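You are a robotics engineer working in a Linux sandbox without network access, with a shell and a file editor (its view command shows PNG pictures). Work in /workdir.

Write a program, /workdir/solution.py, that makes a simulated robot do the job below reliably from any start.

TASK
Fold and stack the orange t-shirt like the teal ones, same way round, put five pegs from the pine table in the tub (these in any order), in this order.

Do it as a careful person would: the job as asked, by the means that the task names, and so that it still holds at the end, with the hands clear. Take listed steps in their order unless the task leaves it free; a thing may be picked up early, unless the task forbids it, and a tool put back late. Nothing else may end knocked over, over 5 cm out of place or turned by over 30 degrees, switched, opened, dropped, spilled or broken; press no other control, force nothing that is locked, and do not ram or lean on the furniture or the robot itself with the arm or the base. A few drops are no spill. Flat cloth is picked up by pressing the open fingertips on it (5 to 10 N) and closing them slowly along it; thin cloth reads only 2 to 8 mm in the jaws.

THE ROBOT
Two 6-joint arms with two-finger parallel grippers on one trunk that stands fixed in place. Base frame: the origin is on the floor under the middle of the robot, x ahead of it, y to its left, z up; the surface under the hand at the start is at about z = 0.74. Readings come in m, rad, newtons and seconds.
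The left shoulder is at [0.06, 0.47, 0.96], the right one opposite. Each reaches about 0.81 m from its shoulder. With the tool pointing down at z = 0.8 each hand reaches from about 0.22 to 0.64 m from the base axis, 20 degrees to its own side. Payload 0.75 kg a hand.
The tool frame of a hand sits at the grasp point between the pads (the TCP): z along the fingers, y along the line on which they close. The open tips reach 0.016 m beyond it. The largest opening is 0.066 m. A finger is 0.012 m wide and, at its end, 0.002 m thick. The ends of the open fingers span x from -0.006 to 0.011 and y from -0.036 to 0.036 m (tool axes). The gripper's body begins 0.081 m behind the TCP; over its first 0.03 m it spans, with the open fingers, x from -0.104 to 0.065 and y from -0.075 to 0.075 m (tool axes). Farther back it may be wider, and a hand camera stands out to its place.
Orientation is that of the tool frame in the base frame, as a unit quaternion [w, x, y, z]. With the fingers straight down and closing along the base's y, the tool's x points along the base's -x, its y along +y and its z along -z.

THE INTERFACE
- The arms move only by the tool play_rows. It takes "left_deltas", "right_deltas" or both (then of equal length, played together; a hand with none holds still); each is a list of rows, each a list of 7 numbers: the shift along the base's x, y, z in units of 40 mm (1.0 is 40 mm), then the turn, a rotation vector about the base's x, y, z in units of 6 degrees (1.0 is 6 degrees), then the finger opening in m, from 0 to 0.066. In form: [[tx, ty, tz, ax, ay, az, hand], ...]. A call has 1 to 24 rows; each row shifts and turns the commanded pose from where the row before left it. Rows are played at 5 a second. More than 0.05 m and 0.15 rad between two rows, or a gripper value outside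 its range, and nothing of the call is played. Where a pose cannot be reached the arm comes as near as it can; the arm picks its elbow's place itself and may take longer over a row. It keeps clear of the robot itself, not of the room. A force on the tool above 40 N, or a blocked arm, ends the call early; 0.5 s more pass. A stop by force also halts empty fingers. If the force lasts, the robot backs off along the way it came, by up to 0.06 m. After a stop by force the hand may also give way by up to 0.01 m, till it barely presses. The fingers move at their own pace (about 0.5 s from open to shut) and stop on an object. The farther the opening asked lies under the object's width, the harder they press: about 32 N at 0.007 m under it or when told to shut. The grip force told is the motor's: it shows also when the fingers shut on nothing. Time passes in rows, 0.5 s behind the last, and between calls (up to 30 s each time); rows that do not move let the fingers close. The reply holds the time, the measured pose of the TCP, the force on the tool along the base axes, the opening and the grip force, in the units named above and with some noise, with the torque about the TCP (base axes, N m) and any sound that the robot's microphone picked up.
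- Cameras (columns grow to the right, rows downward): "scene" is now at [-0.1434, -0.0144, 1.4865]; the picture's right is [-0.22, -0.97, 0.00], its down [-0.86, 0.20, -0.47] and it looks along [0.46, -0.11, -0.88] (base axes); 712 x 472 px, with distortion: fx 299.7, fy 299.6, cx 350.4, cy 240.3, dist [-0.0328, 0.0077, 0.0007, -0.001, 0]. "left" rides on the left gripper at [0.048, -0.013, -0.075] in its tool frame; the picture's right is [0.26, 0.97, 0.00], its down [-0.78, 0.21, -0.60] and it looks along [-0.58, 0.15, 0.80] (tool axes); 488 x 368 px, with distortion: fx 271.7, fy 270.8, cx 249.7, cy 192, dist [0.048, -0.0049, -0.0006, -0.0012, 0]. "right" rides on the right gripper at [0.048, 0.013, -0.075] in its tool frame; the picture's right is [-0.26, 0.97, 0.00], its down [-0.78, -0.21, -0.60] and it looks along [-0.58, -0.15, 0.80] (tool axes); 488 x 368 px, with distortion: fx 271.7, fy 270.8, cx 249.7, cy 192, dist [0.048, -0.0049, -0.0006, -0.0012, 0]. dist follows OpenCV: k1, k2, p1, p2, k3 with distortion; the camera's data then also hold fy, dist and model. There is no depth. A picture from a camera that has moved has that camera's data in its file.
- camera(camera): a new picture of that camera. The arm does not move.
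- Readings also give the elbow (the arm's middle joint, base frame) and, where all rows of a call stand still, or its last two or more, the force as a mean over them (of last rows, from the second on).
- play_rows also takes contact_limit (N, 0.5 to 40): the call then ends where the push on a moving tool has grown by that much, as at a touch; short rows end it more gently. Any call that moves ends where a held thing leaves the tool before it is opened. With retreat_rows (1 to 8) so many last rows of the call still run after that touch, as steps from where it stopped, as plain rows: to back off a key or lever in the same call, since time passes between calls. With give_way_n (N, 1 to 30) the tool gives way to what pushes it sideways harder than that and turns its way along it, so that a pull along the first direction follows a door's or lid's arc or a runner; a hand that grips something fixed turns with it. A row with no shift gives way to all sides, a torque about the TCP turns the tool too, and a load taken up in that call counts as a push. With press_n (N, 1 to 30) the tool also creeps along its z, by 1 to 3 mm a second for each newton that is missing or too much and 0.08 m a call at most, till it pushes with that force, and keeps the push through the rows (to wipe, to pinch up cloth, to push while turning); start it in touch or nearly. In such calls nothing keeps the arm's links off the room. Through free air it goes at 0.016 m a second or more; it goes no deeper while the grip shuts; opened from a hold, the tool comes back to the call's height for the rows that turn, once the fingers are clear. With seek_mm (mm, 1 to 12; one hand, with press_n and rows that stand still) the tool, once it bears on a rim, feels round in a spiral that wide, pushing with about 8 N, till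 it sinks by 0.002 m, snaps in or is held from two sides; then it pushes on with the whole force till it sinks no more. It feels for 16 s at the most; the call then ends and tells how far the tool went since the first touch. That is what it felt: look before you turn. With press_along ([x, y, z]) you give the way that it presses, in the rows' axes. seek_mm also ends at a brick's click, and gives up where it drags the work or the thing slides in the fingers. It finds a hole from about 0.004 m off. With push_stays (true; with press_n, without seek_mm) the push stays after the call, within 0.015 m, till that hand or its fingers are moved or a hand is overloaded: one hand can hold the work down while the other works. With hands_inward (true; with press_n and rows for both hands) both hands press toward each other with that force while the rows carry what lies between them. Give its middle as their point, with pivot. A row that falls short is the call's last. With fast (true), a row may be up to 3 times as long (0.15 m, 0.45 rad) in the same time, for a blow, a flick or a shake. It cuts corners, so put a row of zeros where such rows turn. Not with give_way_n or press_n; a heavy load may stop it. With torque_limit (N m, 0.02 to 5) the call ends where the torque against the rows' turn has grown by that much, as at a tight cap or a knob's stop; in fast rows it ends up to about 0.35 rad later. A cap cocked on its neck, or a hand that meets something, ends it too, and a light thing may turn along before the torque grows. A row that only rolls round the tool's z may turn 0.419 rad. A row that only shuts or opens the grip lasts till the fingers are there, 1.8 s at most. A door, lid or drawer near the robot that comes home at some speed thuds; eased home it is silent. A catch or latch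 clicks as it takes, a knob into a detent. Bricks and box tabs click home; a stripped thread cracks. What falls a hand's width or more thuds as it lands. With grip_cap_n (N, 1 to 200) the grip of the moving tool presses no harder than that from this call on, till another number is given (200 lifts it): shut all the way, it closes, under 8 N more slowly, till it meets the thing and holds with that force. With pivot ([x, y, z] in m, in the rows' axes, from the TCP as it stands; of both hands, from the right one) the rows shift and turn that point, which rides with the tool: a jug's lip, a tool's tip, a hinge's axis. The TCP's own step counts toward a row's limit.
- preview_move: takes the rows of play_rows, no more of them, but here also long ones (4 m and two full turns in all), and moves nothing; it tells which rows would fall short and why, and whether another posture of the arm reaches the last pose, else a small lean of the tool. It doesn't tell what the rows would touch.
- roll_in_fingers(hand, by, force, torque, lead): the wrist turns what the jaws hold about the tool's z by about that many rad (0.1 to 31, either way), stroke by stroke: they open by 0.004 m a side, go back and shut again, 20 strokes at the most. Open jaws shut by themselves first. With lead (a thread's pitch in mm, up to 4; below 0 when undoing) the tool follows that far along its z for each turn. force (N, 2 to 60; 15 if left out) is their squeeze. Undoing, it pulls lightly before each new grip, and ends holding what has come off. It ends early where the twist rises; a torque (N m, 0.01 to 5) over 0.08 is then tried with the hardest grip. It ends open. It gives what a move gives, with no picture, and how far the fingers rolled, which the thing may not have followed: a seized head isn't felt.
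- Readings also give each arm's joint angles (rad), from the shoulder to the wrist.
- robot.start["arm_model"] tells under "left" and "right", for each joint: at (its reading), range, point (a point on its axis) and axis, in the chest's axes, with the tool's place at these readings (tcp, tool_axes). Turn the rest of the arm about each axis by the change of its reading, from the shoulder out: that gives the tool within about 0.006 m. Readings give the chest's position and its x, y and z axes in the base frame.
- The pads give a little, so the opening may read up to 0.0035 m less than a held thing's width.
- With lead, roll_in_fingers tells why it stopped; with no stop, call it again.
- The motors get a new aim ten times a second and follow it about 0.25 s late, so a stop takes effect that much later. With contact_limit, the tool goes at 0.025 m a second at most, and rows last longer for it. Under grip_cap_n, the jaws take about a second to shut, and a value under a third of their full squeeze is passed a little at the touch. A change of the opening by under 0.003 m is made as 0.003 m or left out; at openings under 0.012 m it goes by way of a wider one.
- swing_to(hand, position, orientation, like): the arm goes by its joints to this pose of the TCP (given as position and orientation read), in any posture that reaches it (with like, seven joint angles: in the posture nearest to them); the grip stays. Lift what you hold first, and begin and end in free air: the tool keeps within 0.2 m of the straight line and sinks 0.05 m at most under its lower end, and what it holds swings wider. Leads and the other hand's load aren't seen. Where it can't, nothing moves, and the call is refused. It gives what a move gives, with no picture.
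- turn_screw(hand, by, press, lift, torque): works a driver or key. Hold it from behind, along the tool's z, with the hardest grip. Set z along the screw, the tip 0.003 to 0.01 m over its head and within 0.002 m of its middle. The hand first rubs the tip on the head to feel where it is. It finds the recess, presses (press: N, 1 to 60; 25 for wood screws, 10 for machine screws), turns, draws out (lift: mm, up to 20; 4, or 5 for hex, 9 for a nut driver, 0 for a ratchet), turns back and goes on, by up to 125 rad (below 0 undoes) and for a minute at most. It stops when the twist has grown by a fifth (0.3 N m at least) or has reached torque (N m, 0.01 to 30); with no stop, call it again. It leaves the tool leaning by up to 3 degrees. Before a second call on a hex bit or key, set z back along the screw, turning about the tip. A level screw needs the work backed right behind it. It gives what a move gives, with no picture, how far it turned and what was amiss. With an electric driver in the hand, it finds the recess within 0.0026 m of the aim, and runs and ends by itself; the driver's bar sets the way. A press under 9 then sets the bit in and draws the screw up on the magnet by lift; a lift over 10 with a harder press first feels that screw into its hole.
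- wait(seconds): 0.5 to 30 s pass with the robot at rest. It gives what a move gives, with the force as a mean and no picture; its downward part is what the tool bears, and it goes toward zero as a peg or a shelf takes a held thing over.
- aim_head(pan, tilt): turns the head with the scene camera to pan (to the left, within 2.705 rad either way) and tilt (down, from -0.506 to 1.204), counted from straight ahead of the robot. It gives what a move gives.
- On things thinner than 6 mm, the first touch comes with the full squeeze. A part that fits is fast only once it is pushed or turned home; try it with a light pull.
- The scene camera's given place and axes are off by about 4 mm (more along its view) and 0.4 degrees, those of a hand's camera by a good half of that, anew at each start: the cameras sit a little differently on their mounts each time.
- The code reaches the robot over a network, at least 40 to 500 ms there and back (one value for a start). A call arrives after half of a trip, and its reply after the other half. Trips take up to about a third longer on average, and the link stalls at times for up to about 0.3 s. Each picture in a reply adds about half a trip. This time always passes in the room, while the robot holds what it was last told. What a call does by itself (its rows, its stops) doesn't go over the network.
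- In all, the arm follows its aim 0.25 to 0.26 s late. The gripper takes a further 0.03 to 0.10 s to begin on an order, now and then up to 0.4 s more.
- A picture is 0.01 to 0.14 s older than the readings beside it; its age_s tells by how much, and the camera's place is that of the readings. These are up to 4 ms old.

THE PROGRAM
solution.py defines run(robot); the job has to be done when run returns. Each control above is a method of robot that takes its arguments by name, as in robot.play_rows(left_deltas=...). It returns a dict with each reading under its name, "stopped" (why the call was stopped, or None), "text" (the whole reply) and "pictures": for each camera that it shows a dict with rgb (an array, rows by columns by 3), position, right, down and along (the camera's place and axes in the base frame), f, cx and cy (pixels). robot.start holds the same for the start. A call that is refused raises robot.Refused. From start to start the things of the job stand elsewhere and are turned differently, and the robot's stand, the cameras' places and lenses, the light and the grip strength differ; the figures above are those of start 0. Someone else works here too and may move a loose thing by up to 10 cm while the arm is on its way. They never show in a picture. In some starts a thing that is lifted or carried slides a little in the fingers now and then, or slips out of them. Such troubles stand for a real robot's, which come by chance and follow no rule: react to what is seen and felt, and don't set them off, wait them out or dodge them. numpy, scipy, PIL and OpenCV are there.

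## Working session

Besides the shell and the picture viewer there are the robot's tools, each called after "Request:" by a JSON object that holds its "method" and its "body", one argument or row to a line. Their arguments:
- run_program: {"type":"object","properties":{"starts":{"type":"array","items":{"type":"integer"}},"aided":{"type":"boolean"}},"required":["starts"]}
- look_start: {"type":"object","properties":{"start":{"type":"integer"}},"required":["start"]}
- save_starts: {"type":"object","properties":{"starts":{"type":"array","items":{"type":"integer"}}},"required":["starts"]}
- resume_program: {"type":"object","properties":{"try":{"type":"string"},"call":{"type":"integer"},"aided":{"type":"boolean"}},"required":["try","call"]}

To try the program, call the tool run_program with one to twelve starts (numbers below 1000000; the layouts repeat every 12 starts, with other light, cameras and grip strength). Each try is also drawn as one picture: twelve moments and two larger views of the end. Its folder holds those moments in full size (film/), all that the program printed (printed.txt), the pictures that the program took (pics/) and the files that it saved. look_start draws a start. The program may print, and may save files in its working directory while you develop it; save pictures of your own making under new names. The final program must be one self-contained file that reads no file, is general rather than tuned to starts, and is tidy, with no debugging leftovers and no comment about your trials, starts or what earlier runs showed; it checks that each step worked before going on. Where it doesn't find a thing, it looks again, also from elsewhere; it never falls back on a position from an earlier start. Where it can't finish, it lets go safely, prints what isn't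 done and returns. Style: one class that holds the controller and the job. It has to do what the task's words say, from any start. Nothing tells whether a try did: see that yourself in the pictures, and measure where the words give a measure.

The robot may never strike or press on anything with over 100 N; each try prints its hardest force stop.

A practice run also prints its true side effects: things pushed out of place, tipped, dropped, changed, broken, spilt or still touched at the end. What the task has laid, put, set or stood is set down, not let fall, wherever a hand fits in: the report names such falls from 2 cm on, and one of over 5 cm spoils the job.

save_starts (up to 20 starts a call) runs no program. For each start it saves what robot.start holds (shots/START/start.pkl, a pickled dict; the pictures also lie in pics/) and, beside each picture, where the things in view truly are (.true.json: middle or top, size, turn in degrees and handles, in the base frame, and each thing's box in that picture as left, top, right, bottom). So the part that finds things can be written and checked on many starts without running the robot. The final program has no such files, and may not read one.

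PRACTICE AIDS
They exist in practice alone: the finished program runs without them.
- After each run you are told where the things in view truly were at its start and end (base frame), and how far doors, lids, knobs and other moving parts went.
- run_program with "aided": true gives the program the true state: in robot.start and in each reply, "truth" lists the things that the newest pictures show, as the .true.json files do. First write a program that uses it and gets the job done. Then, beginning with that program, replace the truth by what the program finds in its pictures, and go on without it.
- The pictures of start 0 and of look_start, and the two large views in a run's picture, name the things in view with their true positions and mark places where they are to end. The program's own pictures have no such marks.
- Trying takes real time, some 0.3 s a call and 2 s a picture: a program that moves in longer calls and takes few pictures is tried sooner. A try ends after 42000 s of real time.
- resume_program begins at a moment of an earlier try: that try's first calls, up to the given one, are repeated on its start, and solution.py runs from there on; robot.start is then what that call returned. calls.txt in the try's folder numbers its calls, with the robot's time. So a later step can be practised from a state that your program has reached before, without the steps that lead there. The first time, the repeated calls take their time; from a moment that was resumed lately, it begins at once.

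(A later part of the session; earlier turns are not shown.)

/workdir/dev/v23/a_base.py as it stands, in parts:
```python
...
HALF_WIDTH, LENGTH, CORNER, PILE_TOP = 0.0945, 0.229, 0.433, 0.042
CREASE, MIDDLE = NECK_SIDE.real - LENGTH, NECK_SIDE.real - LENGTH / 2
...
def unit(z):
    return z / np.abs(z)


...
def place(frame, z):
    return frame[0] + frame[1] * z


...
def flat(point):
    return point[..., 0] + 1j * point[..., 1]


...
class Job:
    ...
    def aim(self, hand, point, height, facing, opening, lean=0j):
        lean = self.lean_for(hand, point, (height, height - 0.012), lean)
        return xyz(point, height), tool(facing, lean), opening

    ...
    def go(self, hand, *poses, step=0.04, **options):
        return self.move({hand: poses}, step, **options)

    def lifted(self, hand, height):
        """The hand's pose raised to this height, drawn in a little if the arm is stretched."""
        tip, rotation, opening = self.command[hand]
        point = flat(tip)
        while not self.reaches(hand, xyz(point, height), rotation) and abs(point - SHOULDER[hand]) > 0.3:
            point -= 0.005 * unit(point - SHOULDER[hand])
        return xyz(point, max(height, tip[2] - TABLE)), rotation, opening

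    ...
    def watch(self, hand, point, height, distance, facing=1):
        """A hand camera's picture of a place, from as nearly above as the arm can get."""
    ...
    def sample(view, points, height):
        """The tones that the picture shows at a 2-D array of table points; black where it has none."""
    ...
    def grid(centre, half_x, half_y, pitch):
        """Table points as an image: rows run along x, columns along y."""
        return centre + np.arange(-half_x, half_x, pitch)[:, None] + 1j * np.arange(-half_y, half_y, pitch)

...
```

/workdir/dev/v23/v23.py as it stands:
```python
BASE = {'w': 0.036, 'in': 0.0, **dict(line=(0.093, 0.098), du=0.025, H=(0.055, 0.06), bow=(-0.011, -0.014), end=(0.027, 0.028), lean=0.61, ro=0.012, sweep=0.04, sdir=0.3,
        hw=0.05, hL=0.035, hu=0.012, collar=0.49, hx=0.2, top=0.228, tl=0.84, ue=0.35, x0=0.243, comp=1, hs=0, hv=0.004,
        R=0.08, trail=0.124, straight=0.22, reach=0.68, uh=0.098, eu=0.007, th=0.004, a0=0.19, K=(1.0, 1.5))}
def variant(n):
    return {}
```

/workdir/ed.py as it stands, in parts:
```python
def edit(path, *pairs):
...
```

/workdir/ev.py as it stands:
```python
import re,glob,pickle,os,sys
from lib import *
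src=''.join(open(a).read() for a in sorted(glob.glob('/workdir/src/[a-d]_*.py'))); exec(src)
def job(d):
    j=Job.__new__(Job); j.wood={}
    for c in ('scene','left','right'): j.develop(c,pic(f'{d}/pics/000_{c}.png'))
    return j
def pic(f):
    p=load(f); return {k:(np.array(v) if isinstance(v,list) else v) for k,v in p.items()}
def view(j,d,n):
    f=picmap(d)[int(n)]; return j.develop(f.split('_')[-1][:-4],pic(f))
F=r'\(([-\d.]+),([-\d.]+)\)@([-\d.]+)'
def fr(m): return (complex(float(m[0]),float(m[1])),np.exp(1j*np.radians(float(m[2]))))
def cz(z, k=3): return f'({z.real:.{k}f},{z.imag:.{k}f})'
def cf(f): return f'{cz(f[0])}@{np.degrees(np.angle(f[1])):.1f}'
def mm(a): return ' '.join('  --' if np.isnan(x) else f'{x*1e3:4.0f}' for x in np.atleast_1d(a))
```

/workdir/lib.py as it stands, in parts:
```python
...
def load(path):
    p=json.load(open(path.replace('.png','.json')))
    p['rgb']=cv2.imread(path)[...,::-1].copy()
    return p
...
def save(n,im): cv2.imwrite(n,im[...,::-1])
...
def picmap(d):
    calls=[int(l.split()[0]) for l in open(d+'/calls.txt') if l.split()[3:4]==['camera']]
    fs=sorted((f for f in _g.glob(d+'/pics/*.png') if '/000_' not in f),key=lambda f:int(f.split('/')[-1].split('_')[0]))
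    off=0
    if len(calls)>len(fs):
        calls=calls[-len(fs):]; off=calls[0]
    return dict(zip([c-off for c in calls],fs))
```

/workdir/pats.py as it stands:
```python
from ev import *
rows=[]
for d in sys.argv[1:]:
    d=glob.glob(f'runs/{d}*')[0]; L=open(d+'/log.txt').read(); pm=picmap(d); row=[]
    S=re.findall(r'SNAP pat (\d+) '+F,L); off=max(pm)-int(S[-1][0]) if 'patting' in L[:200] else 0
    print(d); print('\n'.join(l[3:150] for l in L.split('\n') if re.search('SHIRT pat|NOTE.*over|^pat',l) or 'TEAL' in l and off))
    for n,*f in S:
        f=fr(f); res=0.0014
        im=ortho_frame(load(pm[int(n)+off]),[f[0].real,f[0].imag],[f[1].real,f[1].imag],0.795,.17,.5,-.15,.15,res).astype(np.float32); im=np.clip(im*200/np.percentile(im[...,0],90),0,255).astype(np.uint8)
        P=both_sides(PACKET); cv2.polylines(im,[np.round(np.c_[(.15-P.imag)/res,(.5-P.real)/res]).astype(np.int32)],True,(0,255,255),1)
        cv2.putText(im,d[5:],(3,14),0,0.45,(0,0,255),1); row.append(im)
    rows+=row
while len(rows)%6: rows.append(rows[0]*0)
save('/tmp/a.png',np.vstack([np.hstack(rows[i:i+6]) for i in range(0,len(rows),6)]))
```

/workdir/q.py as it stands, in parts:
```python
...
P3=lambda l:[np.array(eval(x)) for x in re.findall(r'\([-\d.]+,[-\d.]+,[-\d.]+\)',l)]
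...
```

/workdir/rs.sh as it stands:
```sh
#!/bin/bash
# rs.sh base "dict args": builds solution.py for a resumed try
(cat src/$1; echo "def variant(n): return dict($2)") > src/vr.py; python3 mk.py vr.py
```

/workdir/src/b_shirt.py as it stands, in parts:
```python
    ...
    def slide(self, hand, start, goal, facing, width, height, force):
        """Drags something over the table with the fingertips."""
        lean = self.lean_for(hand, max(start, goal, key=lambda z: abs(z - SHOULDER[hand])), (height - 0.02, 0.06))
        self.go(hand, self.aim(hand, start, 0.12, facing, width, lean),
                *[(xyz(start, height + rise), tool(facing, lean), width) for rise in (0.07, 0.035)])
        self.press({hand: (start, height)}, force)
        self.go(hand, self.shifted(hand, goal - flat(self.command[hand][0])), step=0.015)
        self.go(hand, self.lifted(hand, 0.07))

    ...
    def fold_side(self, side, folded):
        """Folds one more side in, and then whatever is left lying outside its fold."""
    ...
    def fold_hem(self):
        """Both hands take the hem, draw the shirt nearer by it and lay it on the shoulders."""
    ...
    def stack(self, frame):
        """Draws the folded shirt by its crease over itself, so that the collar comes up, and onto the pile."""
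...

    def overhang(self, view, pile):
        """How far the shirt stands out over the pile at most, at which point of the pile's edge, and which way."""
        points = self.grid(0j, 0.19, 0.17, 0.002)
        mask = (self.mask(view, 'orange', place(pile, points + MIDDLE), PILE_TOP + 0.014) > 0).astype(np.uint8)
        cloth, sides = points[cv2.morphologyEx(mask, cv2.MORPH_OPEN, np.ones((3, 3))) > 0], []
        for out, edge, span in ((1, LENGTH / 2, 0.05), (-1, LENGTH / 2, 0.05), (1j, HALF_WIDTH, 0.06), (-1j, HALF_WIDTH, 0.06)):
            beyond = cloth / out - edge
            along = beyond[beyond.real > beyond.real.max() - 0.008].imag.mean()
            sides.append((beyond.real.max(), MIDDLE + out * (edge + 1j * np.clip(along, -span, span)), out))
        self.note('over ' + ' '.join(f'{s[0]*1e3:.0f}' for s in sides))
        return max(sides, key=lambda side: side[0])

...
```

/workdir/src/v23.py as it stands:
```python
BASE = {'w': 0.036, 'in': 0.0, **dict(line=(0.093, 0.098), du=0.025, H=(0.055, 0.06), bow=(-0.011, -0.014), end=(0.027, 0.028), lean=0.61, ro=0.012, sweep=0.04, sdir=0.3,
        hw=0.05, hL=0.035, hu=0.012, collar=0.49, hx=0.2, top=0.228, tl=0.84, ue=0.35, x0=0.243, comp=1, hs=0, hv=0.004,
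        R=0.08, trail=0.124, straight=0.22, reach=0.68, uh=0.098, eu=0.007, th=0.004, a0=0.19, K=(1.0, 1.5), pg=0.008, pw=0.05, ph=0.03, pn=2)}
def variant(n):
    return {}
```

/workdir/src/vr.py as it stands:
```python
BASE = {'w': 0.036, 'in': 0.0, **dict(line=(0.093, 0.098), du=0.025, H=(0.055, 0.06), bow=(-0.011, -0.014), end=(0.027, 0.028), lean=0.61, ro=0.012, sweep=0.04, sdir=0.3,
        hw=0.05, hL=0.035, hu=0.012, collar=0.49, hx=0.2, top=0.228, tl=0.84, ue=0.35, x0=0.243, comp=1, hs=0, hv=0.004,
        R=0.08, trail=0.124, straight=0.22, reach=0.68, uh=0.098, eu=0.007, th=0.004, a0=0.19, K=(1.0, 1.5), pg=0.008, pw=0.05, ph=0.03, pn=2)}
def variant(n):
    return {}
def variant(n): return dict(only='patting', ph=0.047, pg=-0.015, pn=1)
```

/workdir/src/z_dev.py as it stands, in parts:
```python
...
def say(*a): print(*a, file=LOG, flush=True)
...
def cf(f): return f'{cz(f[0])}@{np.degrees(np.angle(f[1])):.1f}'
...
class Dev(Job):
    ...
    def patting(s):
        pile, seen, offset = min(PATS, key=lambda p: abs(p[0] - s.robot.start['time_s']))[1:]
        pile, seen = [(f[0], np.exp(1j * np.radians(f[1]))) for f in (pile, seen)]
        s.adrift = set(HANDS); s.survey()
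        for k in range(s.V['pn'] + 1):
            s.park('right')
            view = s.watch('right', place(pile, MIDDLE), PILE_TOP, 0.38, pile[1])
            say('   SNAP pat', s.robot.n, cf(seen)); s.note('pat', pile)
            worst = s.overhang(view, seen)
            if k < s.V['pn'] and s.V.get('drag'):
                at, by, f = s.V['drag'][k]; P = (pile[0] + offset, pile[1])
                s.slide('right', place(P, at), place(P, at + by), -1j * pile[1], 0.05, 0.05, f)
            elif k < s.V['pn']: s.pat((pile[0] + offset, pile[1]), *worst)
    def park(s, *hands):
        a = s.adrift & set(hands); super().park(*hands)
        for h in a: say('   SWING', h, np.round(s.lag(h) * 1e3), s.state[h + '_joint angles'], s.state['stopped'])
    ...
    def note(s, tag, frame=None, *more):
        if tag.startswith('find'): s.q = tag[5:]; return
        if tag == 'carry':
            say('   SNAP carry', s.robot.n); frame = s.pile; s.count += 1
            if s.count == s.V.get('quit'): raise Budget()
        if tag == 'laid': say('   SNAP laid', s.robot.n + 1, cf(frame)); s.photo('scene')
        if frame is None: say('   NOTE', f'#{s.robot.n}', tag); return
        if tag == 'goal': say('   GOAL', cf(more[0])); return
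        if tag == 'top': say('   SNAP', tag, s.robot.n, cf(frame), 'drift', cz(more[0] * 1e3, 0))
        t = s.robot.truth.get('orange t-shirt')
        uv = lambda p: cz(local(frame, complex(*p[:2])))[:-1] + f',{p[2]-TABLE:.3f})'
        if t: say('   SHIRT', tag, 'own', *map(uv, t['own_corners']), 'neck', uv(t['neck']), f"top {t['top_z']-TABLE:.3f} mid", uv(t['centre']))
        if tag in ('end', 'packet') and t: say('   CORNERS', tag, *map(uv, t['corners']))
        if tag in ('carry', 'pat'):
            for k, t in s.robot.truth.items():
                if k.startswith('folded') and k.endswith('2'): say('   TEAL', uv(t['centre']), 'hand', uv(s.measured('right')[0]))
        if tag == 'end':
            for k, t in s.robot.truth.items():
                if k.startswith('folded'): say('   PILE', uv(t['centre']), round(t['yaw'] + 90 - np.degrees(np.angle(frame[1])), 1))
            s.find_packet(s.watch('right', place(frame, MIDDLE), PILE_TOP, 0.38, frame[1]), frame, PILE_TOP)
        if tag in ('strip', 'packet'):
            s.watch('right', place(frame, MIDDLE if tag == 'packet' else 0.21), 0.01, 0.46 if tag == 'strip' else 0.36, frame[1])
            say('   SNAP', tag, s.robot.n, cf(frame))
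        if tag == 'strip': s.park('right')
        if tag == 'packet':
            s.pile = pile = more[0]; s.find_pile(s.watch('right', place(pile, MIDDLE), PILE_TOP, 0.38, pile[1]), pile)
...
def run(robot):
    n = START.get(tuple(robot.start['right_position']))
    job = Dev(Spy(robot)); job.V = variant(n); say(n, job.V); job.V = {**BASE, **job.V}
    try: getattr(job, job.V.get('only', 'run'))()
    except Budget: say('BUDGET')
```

View /tmp/a.png

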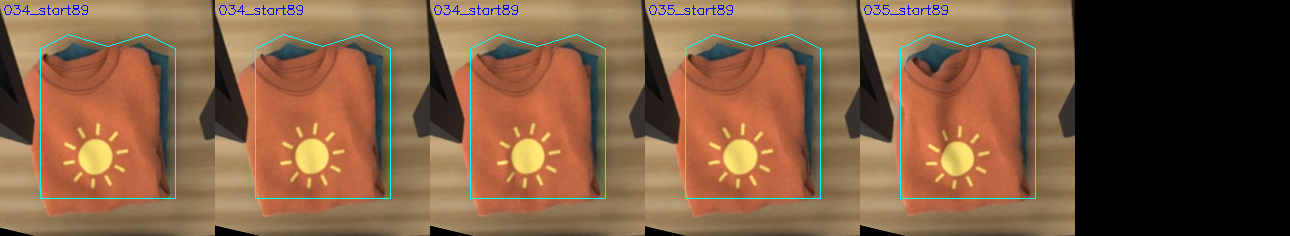

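```bash
cd /workdir && sed -i "s/-1j \* pile\[1\], 0.05, 0.05, f)/-1j * pile[1], 0.05, 0.045, f)/" src/z_dev.py && ./rs.sh v23.py "only='patting', drag=[(0.365+0.02j, 0.008-0.018j, 5), (0.365+0.0j, 0.004-0.012j, 8)]"
```

```text
(no output)
```

Request:
{"method": "resume_program", "body": {
  "try": "031_start89",
  "call": 105,
  "aided": true
}}

```text
start 89: the program ran to its end; ended at 198 s after 21 calls; force stops 0; side effects: none; picture: runs/036_start89/film.png
truly, at the start (base frame, m): orange t-shirt middle [0.43, -0.168, 0.742], its own corners (two of the hem, then the upper outer ends) [[0.209, -0.348, 0.742], [0.189, -0.016, 0.742], [0.529, 0.091, 0.743], [0.56, -0.412, 0.743]], the middle of its top edge [0.632, -0.155, 0.742], 100% lying open; peg middle [0.568, 0.142, 0.748], turned 24.0 degrees; peg tub top [0.572, 0.384, 0.744], turned 38.0 degrees; peg middle [0.341, 0.242, 0.748], turned -97.0 degrees; peg middle [0.289, 0.104, 0.748], turned -61.0 degrees; peg middle [0.696, 0.165, 0.748], turned 57.0 degrees; peg middle [0.255, 0.244, 0.748], turned 159.0 degrees; tub middle [0.572, 0.384, 0.762], turned 38.0 degrees
truly, at the end (base frame, m): orange t-shirt middle [0.346, -0.515, 0.796], its own corners (two of the hem, then the upper outer ends) [[0.415, -0.451, 0.787], [0.43, -0.582, 0.792], [0.402, -0.497, 0.789], [0.407, -0.547, 0.802]], the middle of its top edge [0.461, -0.503, 0.783], 28% lying open; peg middle [0.568, 0.142, 0.748], turned 24.0 degrees; peg tub top [0.572, 0.384, 0.744], turned 38.0 degrees; peg middle [0.341, 0.242, 0.748], turned -97.0 degrees; peg middle [0.289, 0.104, 0.748], turned -61.0 degrees; peg middle [0.696, 0.165, 0.748], turned 57.0 degrees; peg middle [0.255, 0.244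, 0.748], turned 159.0 degrees; folded teal t-shirt middle [0.369, -0.522, 0.771], turned -94.0 degrees; folded teal t-shirt middle [0.367, -0.523, 0.75], turned -96.0 degrees; tub middle [0.572, 0.384, 0.762], turned 38.0 degrees
```

```bash
cd /workdir; python3 pats.py 036; grep -E "^(slide|press)" runs/036*/log.txt | cut -c1-120
```

```text
runs/036_start89
SHIRT pat own (0.379,0.079,0.047) (0.404,-0.042,0.049) (0.368,0.040,0.051) (0.376,-0.006,0.062) neck (0.423,0.048,0.043) top 0.089 mid (0.312,0.019
TEAL (0.341,0.004,0.031) hand (0.339,-0.002,0.313)
NOTE #7 over -10 23 24 -11
SHIRT pat own (0.380,0.079,0.047) (0.406,-0.046,0.051) (0.370,0.036,0.050) (0.378,-0.012,0.062) neck (0.429,0.037,0.043) top 0.086 mid (0.316,0.014
TEAL (0.341,0.004,0.031) hand (0.340,-0.002,0.313)
NOTE #14 over -8 19 24 -9
SHIRT pat own (0.382,0.079,0.047) (0.407,-0.051,0.052) (0.373,0.032,0.049) (0.381,-0.018,0.062) neck (0.432,0.030,0.043) top 0.086 mid (0.318,0.009
TEAL (0.342,0.004,0.031) hand (0.339,-0.003,0.313)
NOTE #21 over -6 17 18 -5
slide     #8 t=177/9 r tip=[0.387,-0.502,0.073] lag=[7,-2,7] L=2 F=[3,-1,6] o=50.0 g=0 
press     #9 t=178/26 r tip=[0.389,-0.502,0.047] lag=[7,-2,5] L=1 F=[0,2,17] o=50.2 g=1 
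slide     #10 t=179/54 r tip=[0.398,-0.521,0.048] lag=[2,-1,4] L=1 F=[-13,5,6] o=50.2 g=0 
slide     #11 t=180/74 r tip=[0.398,-0.524,0.065] lag=[2,1,5] L=1 F=[-2,1,-9] o=50.0 g=0 
slide     #15 t=190/91 r tip=[0.384,-0.52,0.073] lag=[8,-4,7] L=1 F=[3,-1,6] o=50.0 g=0 
press     #16 t=191/102 r tip=[0.387,-0.522,0.047] lag=[8,-3,4] L=1 F=[-2,2,19] o=50.2 g=0 
slide     #17 t=192/117 r tip=[0.391,-0.532,0.048] lag=[4,-4,4] L=1 F=[-12,8,9] o=50.2 g=0 
slide     #18 t=193/132 r tip=[0.392,-0.537,0.065] lag=[3,1,5] L=1 F=[-2,0,-9] o=50.0 g=0 
```

View /tmp/a.png

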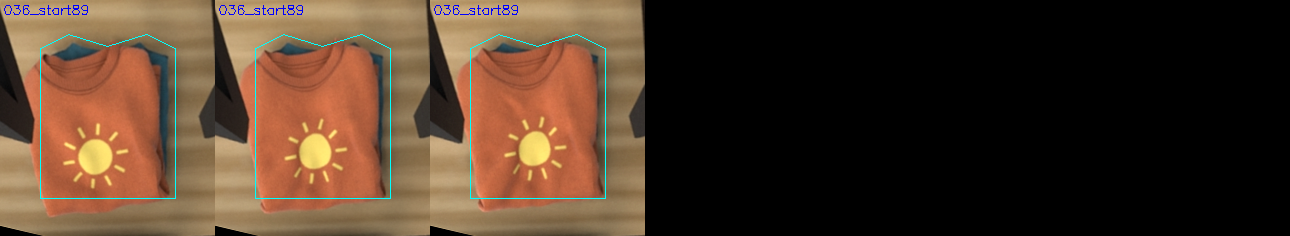

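```bash
cd /workdir && ./rs.sh v23.py "only='patting', drag=[(0.385+0.06j, -0.03j, 6), (0.385+0.05j, -0.015j, 6)]"
cat > neck.py <<'E'
from ev import *
from q import P3
def collar(j,v,f,a=0.058,b=0.058,blur=3,dbg=None):
    G=j.grid(0.41+0j,0.08,0.12,0.001)
    red,_,light=j.sample(v,place(f,G),PILE_TOP+0.008)
    light=np.log(light+0.02)
    dark=np.clip(cv2.GaussianBlur(light,(0,0),4)-cv2.GaussianBlur(light,(0,0),1.5),-0.03,0.03)*cv2.erode((red>0.25).astype(np.uint8),np.ones((9,9)))
    t=np.linspace(-1.3,1.3,60); arc=0.442-b*np.cos(t)+1j*a*np.sin(t)
    S=j.grid(0j,0.025,0.055,0.002)
    dark=cv2.GaussianBlur(dark,(0,0),blur)
    p=(S[...,None]+0.42+(arc-0.42)*np.exp(1j*S.imag/0.17)[...,None]-G[0,0])/0.001
    sc=dark[np.clip(p.real.astype(int),0,159),np.clip(p.imag.astype(int),0,239)].mean(-1)
    k=np.unravel_index(sc.argmax(),sc.shape)
    if dbg is not None:
        im=np.dstack([np.clip(128+400*(light-np.median(light[red>0.25])),0,255).astype(np.uint8)]*3)
        for z in p[k][::4]: cv2.circle(im,(int(z.imag),int(z.real)),1,(255,0,0))
        dbg.append(im[::-1,::-1])
    return S[k],sc.max()
D=[]
for d in sorted(glob.glob('runs/02[5-8]_*')+glob.glob('runs/03[01]_*')):
    T=open(d+'/log.txt').read(); L=T.split('\n'); g=lambda k:[l for l in L if k in l]
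    if not g('CORNERS end'): continue
    a=re.findall(r'FIND #\d+ right teal '+F,T); b=re.findall(r'FIND #(\d+) right orange',T)
    j=job(d); p=P3(max(g('PILE'),key=lambda l:P3(l)[0][2]))[0]; q=P3(g('SHIRT end')[-1])
    D.append((j,view(j,d,b[-1]),fr(a[0]),q[4][1]-p[1]))
for a,b,bl in ((.058,.058,2),(.064,.058,2),(.064,.064,2),(.07,.064,2),(.07,.07,2),(.064,.064,1),(.064,.064,3)):
    R=[collar(j,v,f,a,b,bl) for j,v,f,n in D]; e=np.array([r[0].imag-x[3] for r,x in zip(R,D)])
    print(a,b,bl,mm([np.median(e),e.std(),np.sort(np.abs(e))[-3],np.abs(e).max(),np.mean([r[0].real for r in R])]),np.round([np.mean([r[1] for r in R]),min(r[1] for r in R)],4))
dbg=[]
for j,v,f,n in D[-24:]: collar(j,v,f,.064,.064,2,dbg)
save('/tmp/b.png',np.vstack([np.hstack(dbg[i:i+6]) for i in range(0,24,6)]))
E
python3 neck.py
```

```text
0.058 0.058 2   -3    3    8    8    5 [0.0184 0.011 ]
0.064 0.058 2   -3    5   13   14    6 [0.0117 0.0086]
0.064 0.064 2   -2    3    8   12   12 [0.0139 0.0054]
0.07 0.064 2   -1    9   14   16    9 [0.0097 0.0077]
0.07 0.07 2   -3    8   14   16   15 [0.0093 0.0036]
0.064 0.064 1   -2    3    8   12   11 [0.0181 0.0074]
0.064 0.064 3   -2    4   12   16   12 [0.0096 0.0035]
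```

Request:
{"method": "resume_program", "body": {
  "try": "031_start86",
  "call": 125,
  "aided": true
}}

```text
start 86: the program ran to its end; ended at 223 s after 21 calls; force stops 0; side effects: none; picture: runs/037_start86/film.png
truly, at the start (base frame, m): orange t-shirt middle [0.473, -0.122, 0.742], its own corners (two of the hem, then the upper outer ends) [[0.259, -0.31, 0.742], [0.226, 0.021, 0.742], [0.562, 0.141, 0.743], [0.612, -0.361, 0.743]], the middle of its top edge [0.675, -0.102, 0.742], 100% lying open; peg middle [0.372, 0.347, 0.748], turned 4.0 degrees; peg tub top [0.597, 0.313, 0.744], turned -99.0 degrees; peg middle [0.732, 0.304, 0.748], turned -12.0 degrees; peg middle [0.358, 0.184, 0.748], turned -87.0 degrees; peg middle [0.265, 0.137, 0.748], turned -62.0 degrees; peg middle [0.496, 0.165, 0.748], turned -126.0 degrees; tub middle [0.597, 0.313, 0.762], turned -99.0 degrees
truly, at the end (base frame, m): orange t-shirt middle [0.362, -0.507, 0.793], its own corners (two of the hem, then the upper outer ends) [[0.449, -0.431, 0.791], [0.433, -0.61, 0.784], [0.426, -0.475, 0.786], [0.411, -0.52, 0.803]], the middle of its top edge [0.472, -0.48, 0.802], 30% lying open; peg middle [0.372, 0.347, 0.748], turned 4.0 degrees; peg tub top [0.597, 0.313, 0.744], turned -99.0 degrees; peg middle [0.732, 0.304, 0.748], turned -12.0 degrees; peg middle [0.358, 0.184, 0.748], turned -87.0 degrees; peg middle [0.265, 0.137, 0.748], turned -62.0 degrees; peg middle [0.496, 0.165, 0.748], turned -126.0 degrees; folded teal t-shirt middle [0.374, -0.502, 0.771], turned -86.0 degrees; folded teal t-shirt middle [0.374, -0.497, 0.75], turned -89.0 degrees
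```

```bash
cd /workdir; python3 pats.py 037; python3 -c "
from PIL import Image
a=Image.open('/tmp/a.png'); b=Image.open('/tmp/b.png'); c=Image.new('RGB',(b.width,a.height+b.height)); c.paste(a,(0,0)); c.paste(b,(0,a.height)); c.save('/tmp/a.png')"
```

```text
runs/037_start86
SHIRT pat own (0.418,0.097,0.051) (0.397,-0.096,0.054) (0.395,0.058,0.046) (0.380,0.004,0.051) neck (0.443,0.039,0.043) top 0.092 mid (0.330,0.017,
TEAL (0.342,0.008,0.031) hand (0.340,-0.003,0.313)
NOTE #7 over 6 7 26 15
SHIRT pat own (0.420,0.076,0.051) (0.397,-0.102,0.044) (0.396,0.036,0.046) (0.379,-0.011,0.063) neck (0.443,0.025,0.061) top 0.085 mid (0.331,0.005
TEAL (0.343,0.008,0.031) hand (0.341,-0.003,0.312)
NOTE #14 over 6 5 8 13
SHIRT pat own (0.421,0.076,0.051) (0.397,-0.102,0.044) (0.396,0.033,0.046) (0.379,-0.012,0.063) neck (0.442,0.026,0.062) top 0.085 mid (0.330,0.004
TEAL (0.343,0.008,0.031) hand (0.340,-0.002,0.312)
NOTE #21 over 4 5 4 15
```

View /tmp/a.png

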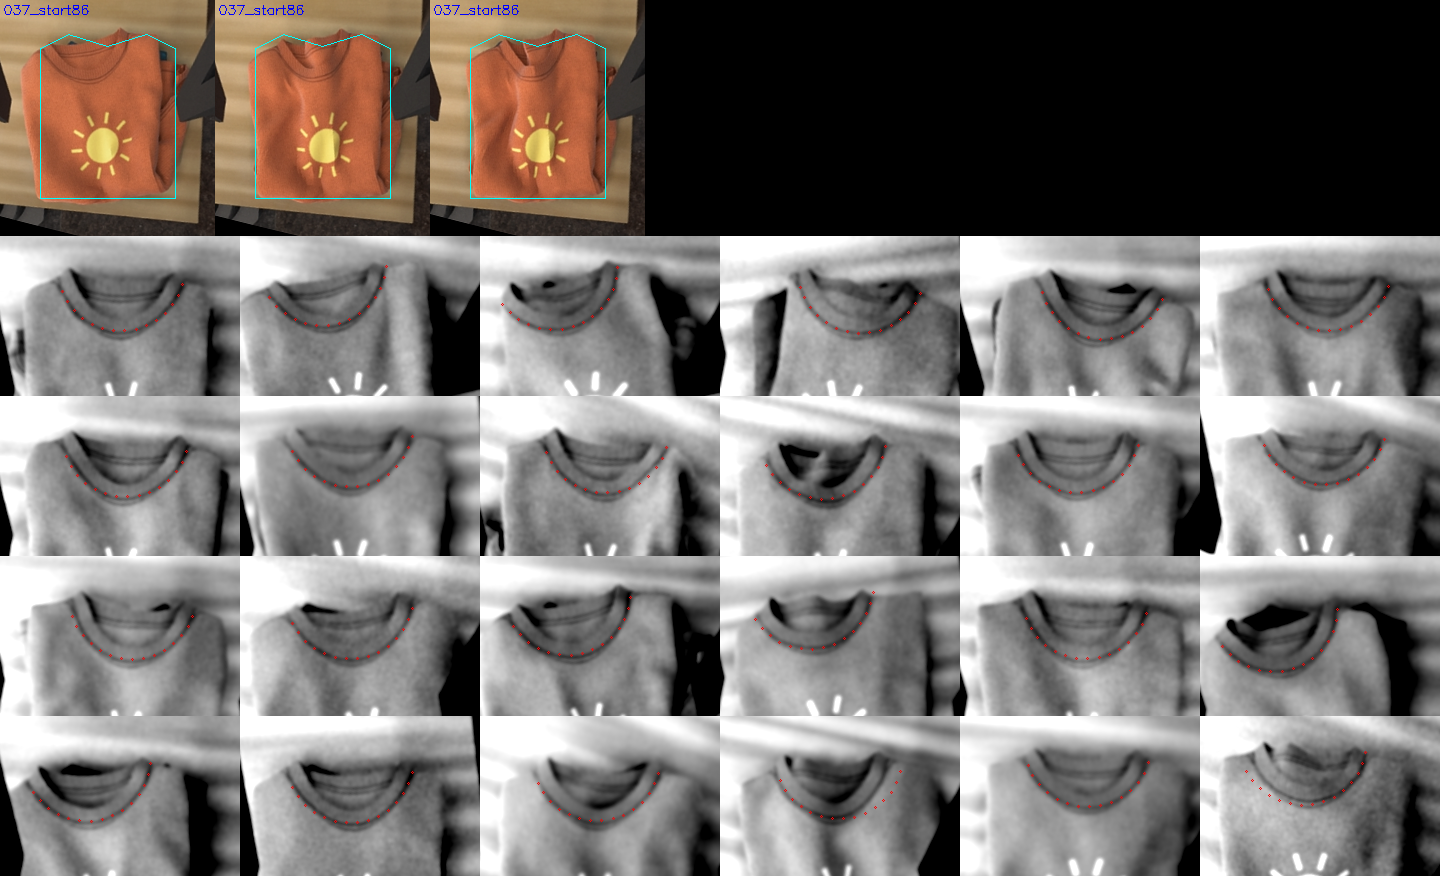

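```bash
cd /workdir && python3 - <<'E'
from ed import edit
edit('src/b_shirt.py',("    def overhang(self, view, pile):",""),'''    # ------------------------------------------------------------------ squaring the stack

    def top_view(self, pile):
        """The right hand's picture of the pile, always from one pose, so that the arm's errors stay the same."""
        self.park('right')
        return self.watch('right', place(pile, MIDDLE), PILE_TOP, 0.38, pile[1])

    def collar_offset(self, view, pile):
        """How far the dark arc of the collar's seam lies from its place on the pile."""
        points, shifts = self.grid(0.41 + 0j, 0.08, 0.14, 0.001), self.grid(0j, 0.025, 0.06, 0.002).reshape(-1, 1)
        red, _, light = self.sample(view, place(pile, points), PILE_TOP + 0.008)
        coarse, fine = (cv2.GaussianBlur(np.log(light + 0.02), (0, 0), blur) for blur in (4, 1.5))
        dark = np.clip(coarse - fine, -0.03, 0.03) * cv2.erode((red > 0.25).astype(np.uint8), np.ones((9, 9)))
        arc = 0.022 - 0.058 * np.exp(1j * np.linspace(-1.3, 1.3, 60))
        arcs = (0.42 + shifts + arc * np.exp(1j * shifts.imag / 0.17) - points[0, 0]).astype(np.complex64) / 0.001
        scores = cv2.remap(cv2.GaussianBlur(dark, (0, 0), 2), arcs.imag, arcs.real, cv2.INTER_LINEAR).mean(axis=1)
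        if scores.max() < 0.005:
            raise RuntimeError('the collar does not show on top of the pile')
        self.note(f'collar {shifts[scores.argmax(), 0]:.3f} {scores.max():.4f}')
        return shifts[scores.argmax(), 0] + 0.003j

    def overhangs(self, view, pile):
        """For each way out from the pile's middle: how far the shirt stands over its edge, and where on that edge."""
        points, found = self.grid(0j, 0.2, 0.18, 0.002), {}
        mask = (self.mask(view, 'orange', place(pile, points + MIDDLE), PILE_TOP + 0.014) > 0).astype(np.uint8)
        cloth = points[cv2.morphologyEx(mask, cv2.MORPH_OPEN, np.ones((3, 3))) > 0]
        for out, edge in ((1, LENGTH / 2), (-1, LENGTH / 2), (1j, HALF_WIDTH), (-1j, HALF_WIDTH)):
            beyond = cloth / out - edge
            along = beyond[beyond.real > beyond.real.max() - 0.008].imag.mean()
            found[out] = beyond.real.max(), MIDDLE + out * (edge + 1j * np.clip(along, -0.06, 0.06))
        self.note('over ' + ' '.join(f'{s[0]*1e3:.0f}' for s in found.values()))
        return found

    def pat(self, pile, out, excess, edge):
        """Pushes cloth that stands over a side of the pile back with the sides of the open fingers."""
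        V = self.V
        start, goal = place(pile, edge + out * (excess + 0.025)), place(pile, edge + out * V['pg'])
        facing = -1j * pile[1]
        self.go('right', *[self.aim('right', start, height, facing, V['pw']) for height in (0.14, V['ph'] - 0.01)])
        lag = self.lag('right')
        self.go('right', self.aim('right', goal + flat(lag), V['ph'] + lag[2], facing, V['pw']), step=0.01)
        self.go('right', *[self.aim('right', start, height, facing, V['pw']) for height in (V['ph'] + lag[2], 0.14)], step=0.025)

    def square_up(self, pile, pile_seen, pile_felt):
        """Strokes the shirt to the middle of the pile and pats its sides in.

        The frames tell where the pile is for the scene camera, in the top view and for the fingers.
        """
        strokes, pats = 3, 3
        while True:
            view = self.top_view(pile)
            self.note('pat', pile, pile_seen)
            collar, over = self.collar_offset(view, pile_seen), self.overhangs(view, pile_seen)
            ahead, behind, left, right = (excess for excess, _ in over.values())
            error = complex((ahead - behind) / 2, collar.imag / 2 + (left - right) / 4)
            if strokes and abs(error) > 0.014:
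                start = 0.365 + 1j * collar.imag - 0.03 * unit(error) * [1, 0.5][int(error.real < -abs(error.imag))]
                goal = start - unit(error) * min(1.3 * abs(error), 0.035)
                self.slide('right', place(pile_felt, start), place(pile_felt, goal), -1j * pile[1], 0.05, PILE_TOP + 0.003, 6)
                strokes -= 1
            elif pats and max(left, right, left + right) > 0.018:
                out = 1j if left > right else -1j
                self.pat(pile_felt, out, *over[out])
                pats -= 1
            elif max(ahead, behind, left, right, left + right) > 0.025:
                raise RuntimeError('the shirt does not lie square on the pile')
            else:
                return

    def shirt(self):
        self.fold_side(-1, set())
        self.fold_side(1, {-1})
        self.square_up(*self.stack(self.fold_hem()))
''',"        self.go(hand, self.aim(hand, start, 0.12, facing, width, lean),","        self.go(hand, self.aim(hand, start, height + 0.115, facing, width, lean),",
"self.go(hand, self.lifted(hand, 0.07))","self.go(hand, self.lifted(hand, height + 0.068))")
edit('src/z_dev.py',("        for k in range(s.V['pn'] + 1):","    def park"),"        s.square_up(pile, seen, (pile[0] + offset, pile[1]))\n",
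"        if tag == 'top':","        if tag == 'pat': say('   SNAP pat', s.robot.n, cf(more[0]))\n        if tag == 'top':",
"    except Budget: say('BUDGET')","    except Budget: say('BUDGET')\n    except RuntimeError as e: print(e)")
edit('src/v23.py',"pg=0.008, pw=0.05, ph=0.03","pg=-0.005, pw=0.05, ph=0.046")
edit('pats.py',"NOTE.*over|^pat","NOTE.*(over|collar)|^pat")
E
./rs.sh v23.py "only='patting'"
```

```text
(no output)
```

Request:
{"method": "resume_program", "body": {
  "try": "031_start86",
  "call": 125,
  "aided": true
}}

```text
start 86: the program ran to its end; ended at 260 s after 39 calls; force stops 0; side effects: none; picture: runs/038_start86/film.png
truly, at the start (base frame, m): orange t-shirt middle [0.473, -0.122, 0.742], its own corners (two of the hem, then the upper outer ends) [[0.259, -0.31, 0.742], [0.226, 0.021, 0.742], [0.562, 0.141, 0.743], [0.612, -0.361, 0.743]], the middle of its top edge [0.675, -0.102, 0.742], 100% lying open; peg middle [0.372, 0.347, 0.748], turned 4.0 degrees; peg tub top [0.597, 0.313, 0.744], turned -99.0 degrees; peg middle [0.732, 0.304, 0.748], turned -12.0 degrees; peg middle [0.358, 0.184, 0.748], turned -87.0 degrees; peg middle [0.265, 0.137, 0.748], turned -62.0 degrees; peg middle [0.496, 0.165, 0.748], turned -126.0 degrees; tub middle [0.597, 0.313, 0.762], turned -99.0 degrees
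truly, at the end (base frame, m): orange t-shirt middle [0.363, -0.501, 0.792], its own corners (two of the hem, then the upper outer ends) [[0.452, -0.425, 0.794], [0.437, -0.608, 0.774], [0.426, -0.451, 0.789], [0.41, -0.512, 0.791]], the middle of its top edge [0.473, -0.492, 0.791], 30% lying open; peg middle [0.372, 0.347, 0.748], turned 4.0 degrees; peg tub top [0.597, 0.313, 0.744], turned -99.0 degrees; peg middle [0.732, 0.304, 0.748], turned -12.0 degrees; peg middle [0.358, 0.184, 0.748], turned -87.0 degrees; peg middle [0.265, 0.137, 0.748], turned -62.0 degrees; peg middle [0.496, 0.165, 0.748], turned -126.0 degrees; folded teal t-shirt middle [0.373, -0.496, 0.771], turned -88.0 degrees; folded teal t-shirt middle [0.374, -0.496, 0.75], turned -89.0 degrees
```

Request:
{"method": "resume_program", "body": {
  "try": "031_start89",
  "call": 105,
  "aided": true
}}

```text
start 89: the program ran to its end; ended at 200 s after 21 calls; force stops 0; side effects: none; picture: runs/039_start89/film.png
truly, at the start (base frame, m): orange t-shirt middle [0.43, -0.168, 0.742], its own corners (two of the hem, then the upper outer ends) [[0.209, -0.348, 0.742], [0.189, -0.016, 0.742], [0.529, 0.091, 0.743], [0.56, -0.412, 0.743]], the middle of its top edge [0.632, -0.155, 0.742], 100% lying open; peg middle [0.568, 0.142, 0.748], turned 24.0 degrees; peg tub top [0.572, 0.384, 0.744], turned 38.0 degrees; peg middle [0.341, 0.242, 0.748], turned -97.0 degrees; peg middle [0.289, 0.104, 0.748], turned -61.0 degrees; peg middle [0.696, 0.165, 0.748], turned 57.0 degrees; peg middle [0.255, 0.244, 0.748], turned 159.0 degrees; tub middle [0.572, 0.384, 0.762], turned 38.0 degrees
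truly, at the end (base frame, m): orange t-shirt middle [0.353, -0.525, 0.796], its own corners (two of the hem, then the upper outer ends) [[0.42, -0.453, 0.788], [0.434, -0.594, 0.793], [0.41, -0.51, 0.787], [0.413, -0.56, 0.799]], the middle of its top edge [0.47, -0.521, 0.783], 28% lying open; peg middle [0.568, 0.142, 0.748], turned 24.0 degrees; peg tub top [0.572, 0.384, 0.744], turned 38.0 degrees; peg middle [0.341, 0.242, 0.748], turned -97.0 degrees; peg middle [0.289, 0.104, 0.748], turned -61.0 degrees; peg middle [0.696, 0.165, 0.748], turned 57.0 degrees; peg middle [0.255, 0.244, 0.748], turned 159.0 degrees; folded teal t-shirt middle [0.369, -0.523, 0.771], turned -94.0 degrees; folded teal t-shirt middle [0.367, -0.523, 0.75], turned -96.0 degrees; tub middle [0.572, 0.384, 0.762], turned 38.0 degrees
```

```bash
cd /workdir; python3 pats.py 038 039
```

```text
runs/038_start86
SHIRT pat own (0.418,0.097,0.051) (0.397,-0.096,0.054) (0.395,0.058,0.046) (0.380,0.004,0.051) neck (0.443,0.039,0.043) top 0.092 mid (0.330,0.017,
TEAL (0.342,0.008,0.031) hand (0.338,-0.003,0.313)
NOTE #7 collar 0.005+0.028j 0.0211
NOTE #7 over 6 7 26 15
SHIRT pat own (0.417,0.094,0.051) (0.397,-0.100,0.047) (0.395,0.058,0.046) (0.380,-0.001,0.051) neck (0.444,0.029,0.043) top 0.086 mid (0.331,0.011
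TEAL (0.343,0.008,0.031) hand (0.340,-0.002,0.312)
NOTE #14 collar 0.005+0.018j 0.0173
NOTE #14 over 8 3 22 13
       #15 t=214/55 r tip=[0.399,-0.361,0.027] lag=[9,1,9] L=2 F=[5,0,6] o=50.0 g=0 
       #16 t=216/69 r tip=[0.413,-0.413,0.047] lag=[7,2,8] L=2 F=[-4,0,-9] o=50.0 g=0 
       #17 t=218/83 r tip=[0.406,-0.359,0.134] lag=[2,-2,6] L=1 F=[-3,-1,-9] o=50.0 g=0 
SHIRT pat own (0.420,0.081,0.055) (0.397,-0.100,0.047) (0.397,0.055,0.051) (0.380,-0.001,0.051) neck (0.444,0.028,0.050) top 0.086 mid (0.332,0.010
TEAL (0.343,0.008,0.031) hand (0.339,-0.002,0.311)
NOTE #20 collar 0.001+0.020j 0.0102
NOTE #20 over 8 3 10 15
       #21 t=227/89 r tip=[0.378,-0.636,0.027] lag=[9,-2,9] L=2 F=[4,-1,6] o=50.0 g=0 
       #22 t=229/102 r tip=[0.385,-0.59,0.046] lag=[9,-4,9] L=2 F=[13,-6,-7] o=50.0 g=0 
       #23 t=231/113 r tip=[0.385,-0.639,0.132] lag=[1,2,8] L=1 F=[-2,2,-9] o=50.0 g=0 
SHIRT pat own (0.415,0.097,0.053) (0.410,-0.079,0.047) (0.392,0.069,0.051) (0.379,0.012,0.051) neck (0.442,0.044,0.050) top 0.085 mid (0.330,0.020,
TEAL (0.341,0.019,0.031) hand (0.339,-0.003,0.311)
NOTE #26 collar 0.009+0.030j 0.0106
NOTE #26 over 8 5 22 5
SHIRT pat own (0.416,0.095,0.054) (0.408,-0.092,0.035) (0.391,0.066,0.049) (0.379,0.004,0.051) neck (0.440,0.027,0.051) top 0.085 mid (0.330,0.013,
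TEAL (0.341,0.019,0.031) hand (0.339,-0.002,0.310)
NOTE #33 collar 0.001+0.008j 0.0123
NOTE #33 over 6 1 20 5
       #34 t=251/165 r tip=[0.397,-0.365,0.026] lag=[8,2,10] L=2 F=[4,1,5] o=50.0 g=0 
       #35 t=253/182 r tip=[0.409,-0.414,0.047] lag=[7,4,9] L=2 F=[-4,1,-10] o=50.0 g=0 
       #36 t=255/196 r tip=[0.404,-0.361,0.134] lag=[1,-1,6] L=1 F=[-2,-1,-10] o=50.0 g=0 
SHIRT pat own (0.424,0.082,0.054) (0.401,-0.101,0.034) (0.397,0.057,0.049) (0.378,-0.004,0.051) neck (0.442,0.014,0.051) top 0.085 mid (0.332,0.010
TEAL (0.342,0.014,0.031) hand (0.340,-0.003,0.312)
NOTE #39 collar 0.003-0.004j 0.0113
NOTE #39 over 6 -1 14 9
runs/039_start89
SHIRT pat own (0.379,0.079,0.047) (0.404,-0.042,0.049) (0.368,0.040,0.051) (0.376,-0.006,0.062) neck (0.423,0.048,0.043) top 0.089 mid (0.312,0.019
TEAL (0.341,0.004,0.031) hand (0.339,-0.003,0.313)
NOTE #7 collar -0.011+0.040j 0.0209
NOTE #7 over -10 23 24 -11
SHIRT pat own (0.386,0.079,0.047) (0.409,-0.056,0.052) (0.377,0.027,0.048) (0.385,-0.022,0.059) neck (0.437,0.025,0.043) top 0.087 mid (0.322,0.007
TEAL (0.341,0.004,0.031) hand (0.340,-0.001,0.313)
NOTE #14 collar 0.003+0.016j 0.0157
NOTE #14 over -2 9 16 -5
SHIRT pat own (0.387,0.077,0.048) (0.412,-0.063,0.053) (0.382,0.019,0.047) (0.388,-0.030,0.059) neck (0.442,0.013,0.043) top 0.093 mid (0.326,0.000
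TEAL (0.342,0.003,0.031) hand (0.340,-0.002,0.313)
NOTE #21 collar 0.005+0.008j 0.0139
NOTE #21 over 2 5 8 1
```

View /tmp/a.png

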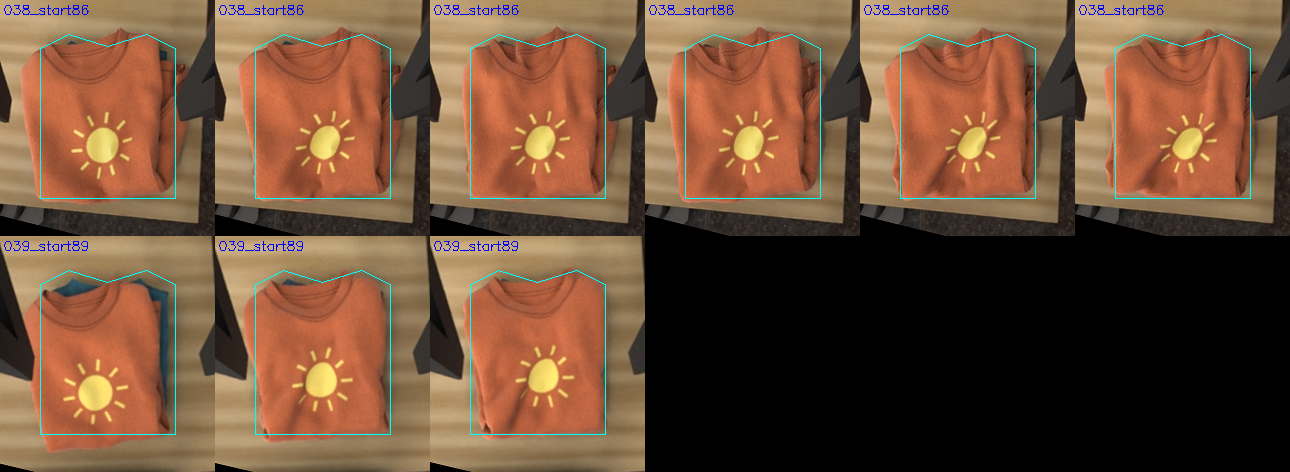

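```bash
cd /workdir && grep -h -B9 -A16 "force" runs/031*94*/log.txt | cut -c1-120; python3 - <<'E'
from ev import *
d='runs/031_start94'; pm=picmap(d)
ks=[k for k in sorted(pm) if 125<=k<=143]; print([(k,pm[k][-14:]) for k in ks])
ims=[cv2.resize(load(pm[k])['rgb'],(488,368)) for k in ks][:4]
save('/tmp/a.png',np.vstack([np.hstack(ims[:2]),np.hstack(ims[2:4])]))
E
grep -h "NOTE.* peg " runs/03[01]_*/log.txt | awk '{print $5}' | python3 -c "
import sys,numpy as np
a=[abs(complex(x)) for x in sys.stdin if 'j' in x]; print(np.sort(np.round(a)).astype(int).tolist())"
```

```text
   PILE (0.346,-0.001,0.010) -0.7
watch     #125 t=195/2009 r tip=[0.368,-0.558,0.326] lag=[1,-1,-8] L=28 F=[-14,4,-7] o=66.0 g=0 
   FIND #126 right orange (0.028,-0.599)@5.0 mid (0.364,-0.569) [-6.0, 1.0] 0.73 0.73
park      #127 t=197/2011 r tip=[0.258,-0.479,0.289] lag=[2,-1,-9] L=1 F=[9,-2,6] o=66.0 g=0 
   NOTE #128 scene tub 0.754+0.331j 0.61 0.97
take_peg  #129 t=200/2014 l tip=[0.24,0.305,0.125] lag=[0,0,-5] L=3 F=[-7,8,0] o=66.0 g=0 
take_peg  #130 t=201/2015 l tip=[0.235,0.309,0.052] lag=[5,-5,-2] L=4 F=[2,-2,7] o=66.0 g=0 
   NOTE #131 peg 1 (-3+21j)
take_peg  #132 t=202/2017 l tip=[0.233,0.329,0.03] lag=[6,-4,-3] L=5 F=[3,-1,8] o=49.9 g=0 
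press     #133 t=204/2018 l tip=[0.233,0.329,0.015] lag=[0,0,8] L=5 F=[-2,0,8] o=50.4 g=1 stopped in row 3 (left hand): 
take_peg  #134 t=205/2020 l tip=[0.233,0.328,0.015] lag=[0,1,8] L=5 F=[0,-2,1] o=0.0 g=23 
take_peg  #135 t=206/2021 l tip=[0.234,0.328,0.015] lag=[0,1,8] L=5 F=[-1,2,0] o=50.4 g=0 
take_peg  #136 t=208/2022 l tip=[0.235,0.326,0.083] lag=[-2,3,7] L=5 F=[1,1,-12] o=50.4 g=0 
park      #137 t=210/2024 l tip=[0.26,0.479,0.274] lag=[0,1,6] L=1 F=[3,0,-8] o=66.0 g=0 
   SWING left [ 3. -0.  3.] [-0.049, -0.531, 0.0, 2.157, -0.002, 1.524, -0.045] None
   NOTE #139 scene tub 0.754+0.331j 0.62 0.97
take_peg  #140 t=213/2027 l tip=[0.232,0.341,0.114] lag=[7,-3,6] L=5 F=[1,0,7] o=66.0 g=0 
take_peg  #141 t=214/2028 l tip=[0.23,0.341,0.046] lag=[9,-3,4] L=5 F=[2,-2,8] o=66.0 g=0 
   NOTE #142 peg 1 (-6-6j)
take_peg  #143 t=216/2030 l tip=[0.228,0.336,0.023] lag=[8,-4,4] L=7 F=[4,-1,7] o=49.9 g=0 
press     #144 t=216/2031 l tip=[0.226,0.336,0.002] lag=[10,-6,6] L=8 F=[-1,3,6] o=49.9 g=0 
press     #145 t=217/2031 l tip=[0.226,0.336,0.001] lag=[10,-5,6] L=8 F=[-3,2,7] o=49.9 g=0 
take_peg  #146 t=219/2033 l tip=[0.226,0.336,0.001] lag=[10,-5,6] L=8 F=[-1,1,11] o=14.6 g=31 
take_peg  #147 t=220/2034 l tip=[0.226,0.336,0.001] lag=[10,-5,6] L=8 F=[-1,1,11] o=14.6 g=31 
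take_peg  #148 t=221/2036 l tip=[0.234,0.33,0.087] lag=[2,1,3] L=7 F=[1,1,-11] o=14.6 g=31 
store_peg #149 t=224/2040 l tip=[0.742,0.28,0.086] lag=[3,-7,19] L=39 F=[-27,9,2] o=14.6 g=30 
[(126, '/148_right.png'), (128, '/150_scene.png'), (131, 's/153_left.png'), (139, '/162_scene.png'), (142, 's/165_left.png')]
[1, 1, 1, 1, 1, 1, 1, 2, 2, 3, 3, 3, 4, 4, 4, 4, 4, 4, 4, 4, 4, 4, 4, 5, 5, 5, 5, 5, 6, 6, 6, 6, 6, 6, 6, 6, 6, 6, 6, 7, 7, 7, 7, 7, 7, 8, 8, 8, 8, 8, 8, 8, 8, 8, 8, 9, 9, 9, 9, 9, 9, 9, 9, 9, 9, 9, 9, 9, 10, 10, 10, 10, 10, 10, 10, 10, 11, 11, 11, 11, 11, 11, 11, 11, 11, 11, 11, 12, 12, 12, 12, 12, 12, 12, 12, 12, 12, 12, 13, 13, 13, 13, 13, 14, 14, 14, 15, 16, 16, 16, 16, 16, 16, 16, 16, 16, 18, 18, 18, 18, 19, 19, 21, 34, 44, 59, 65, 150]
```

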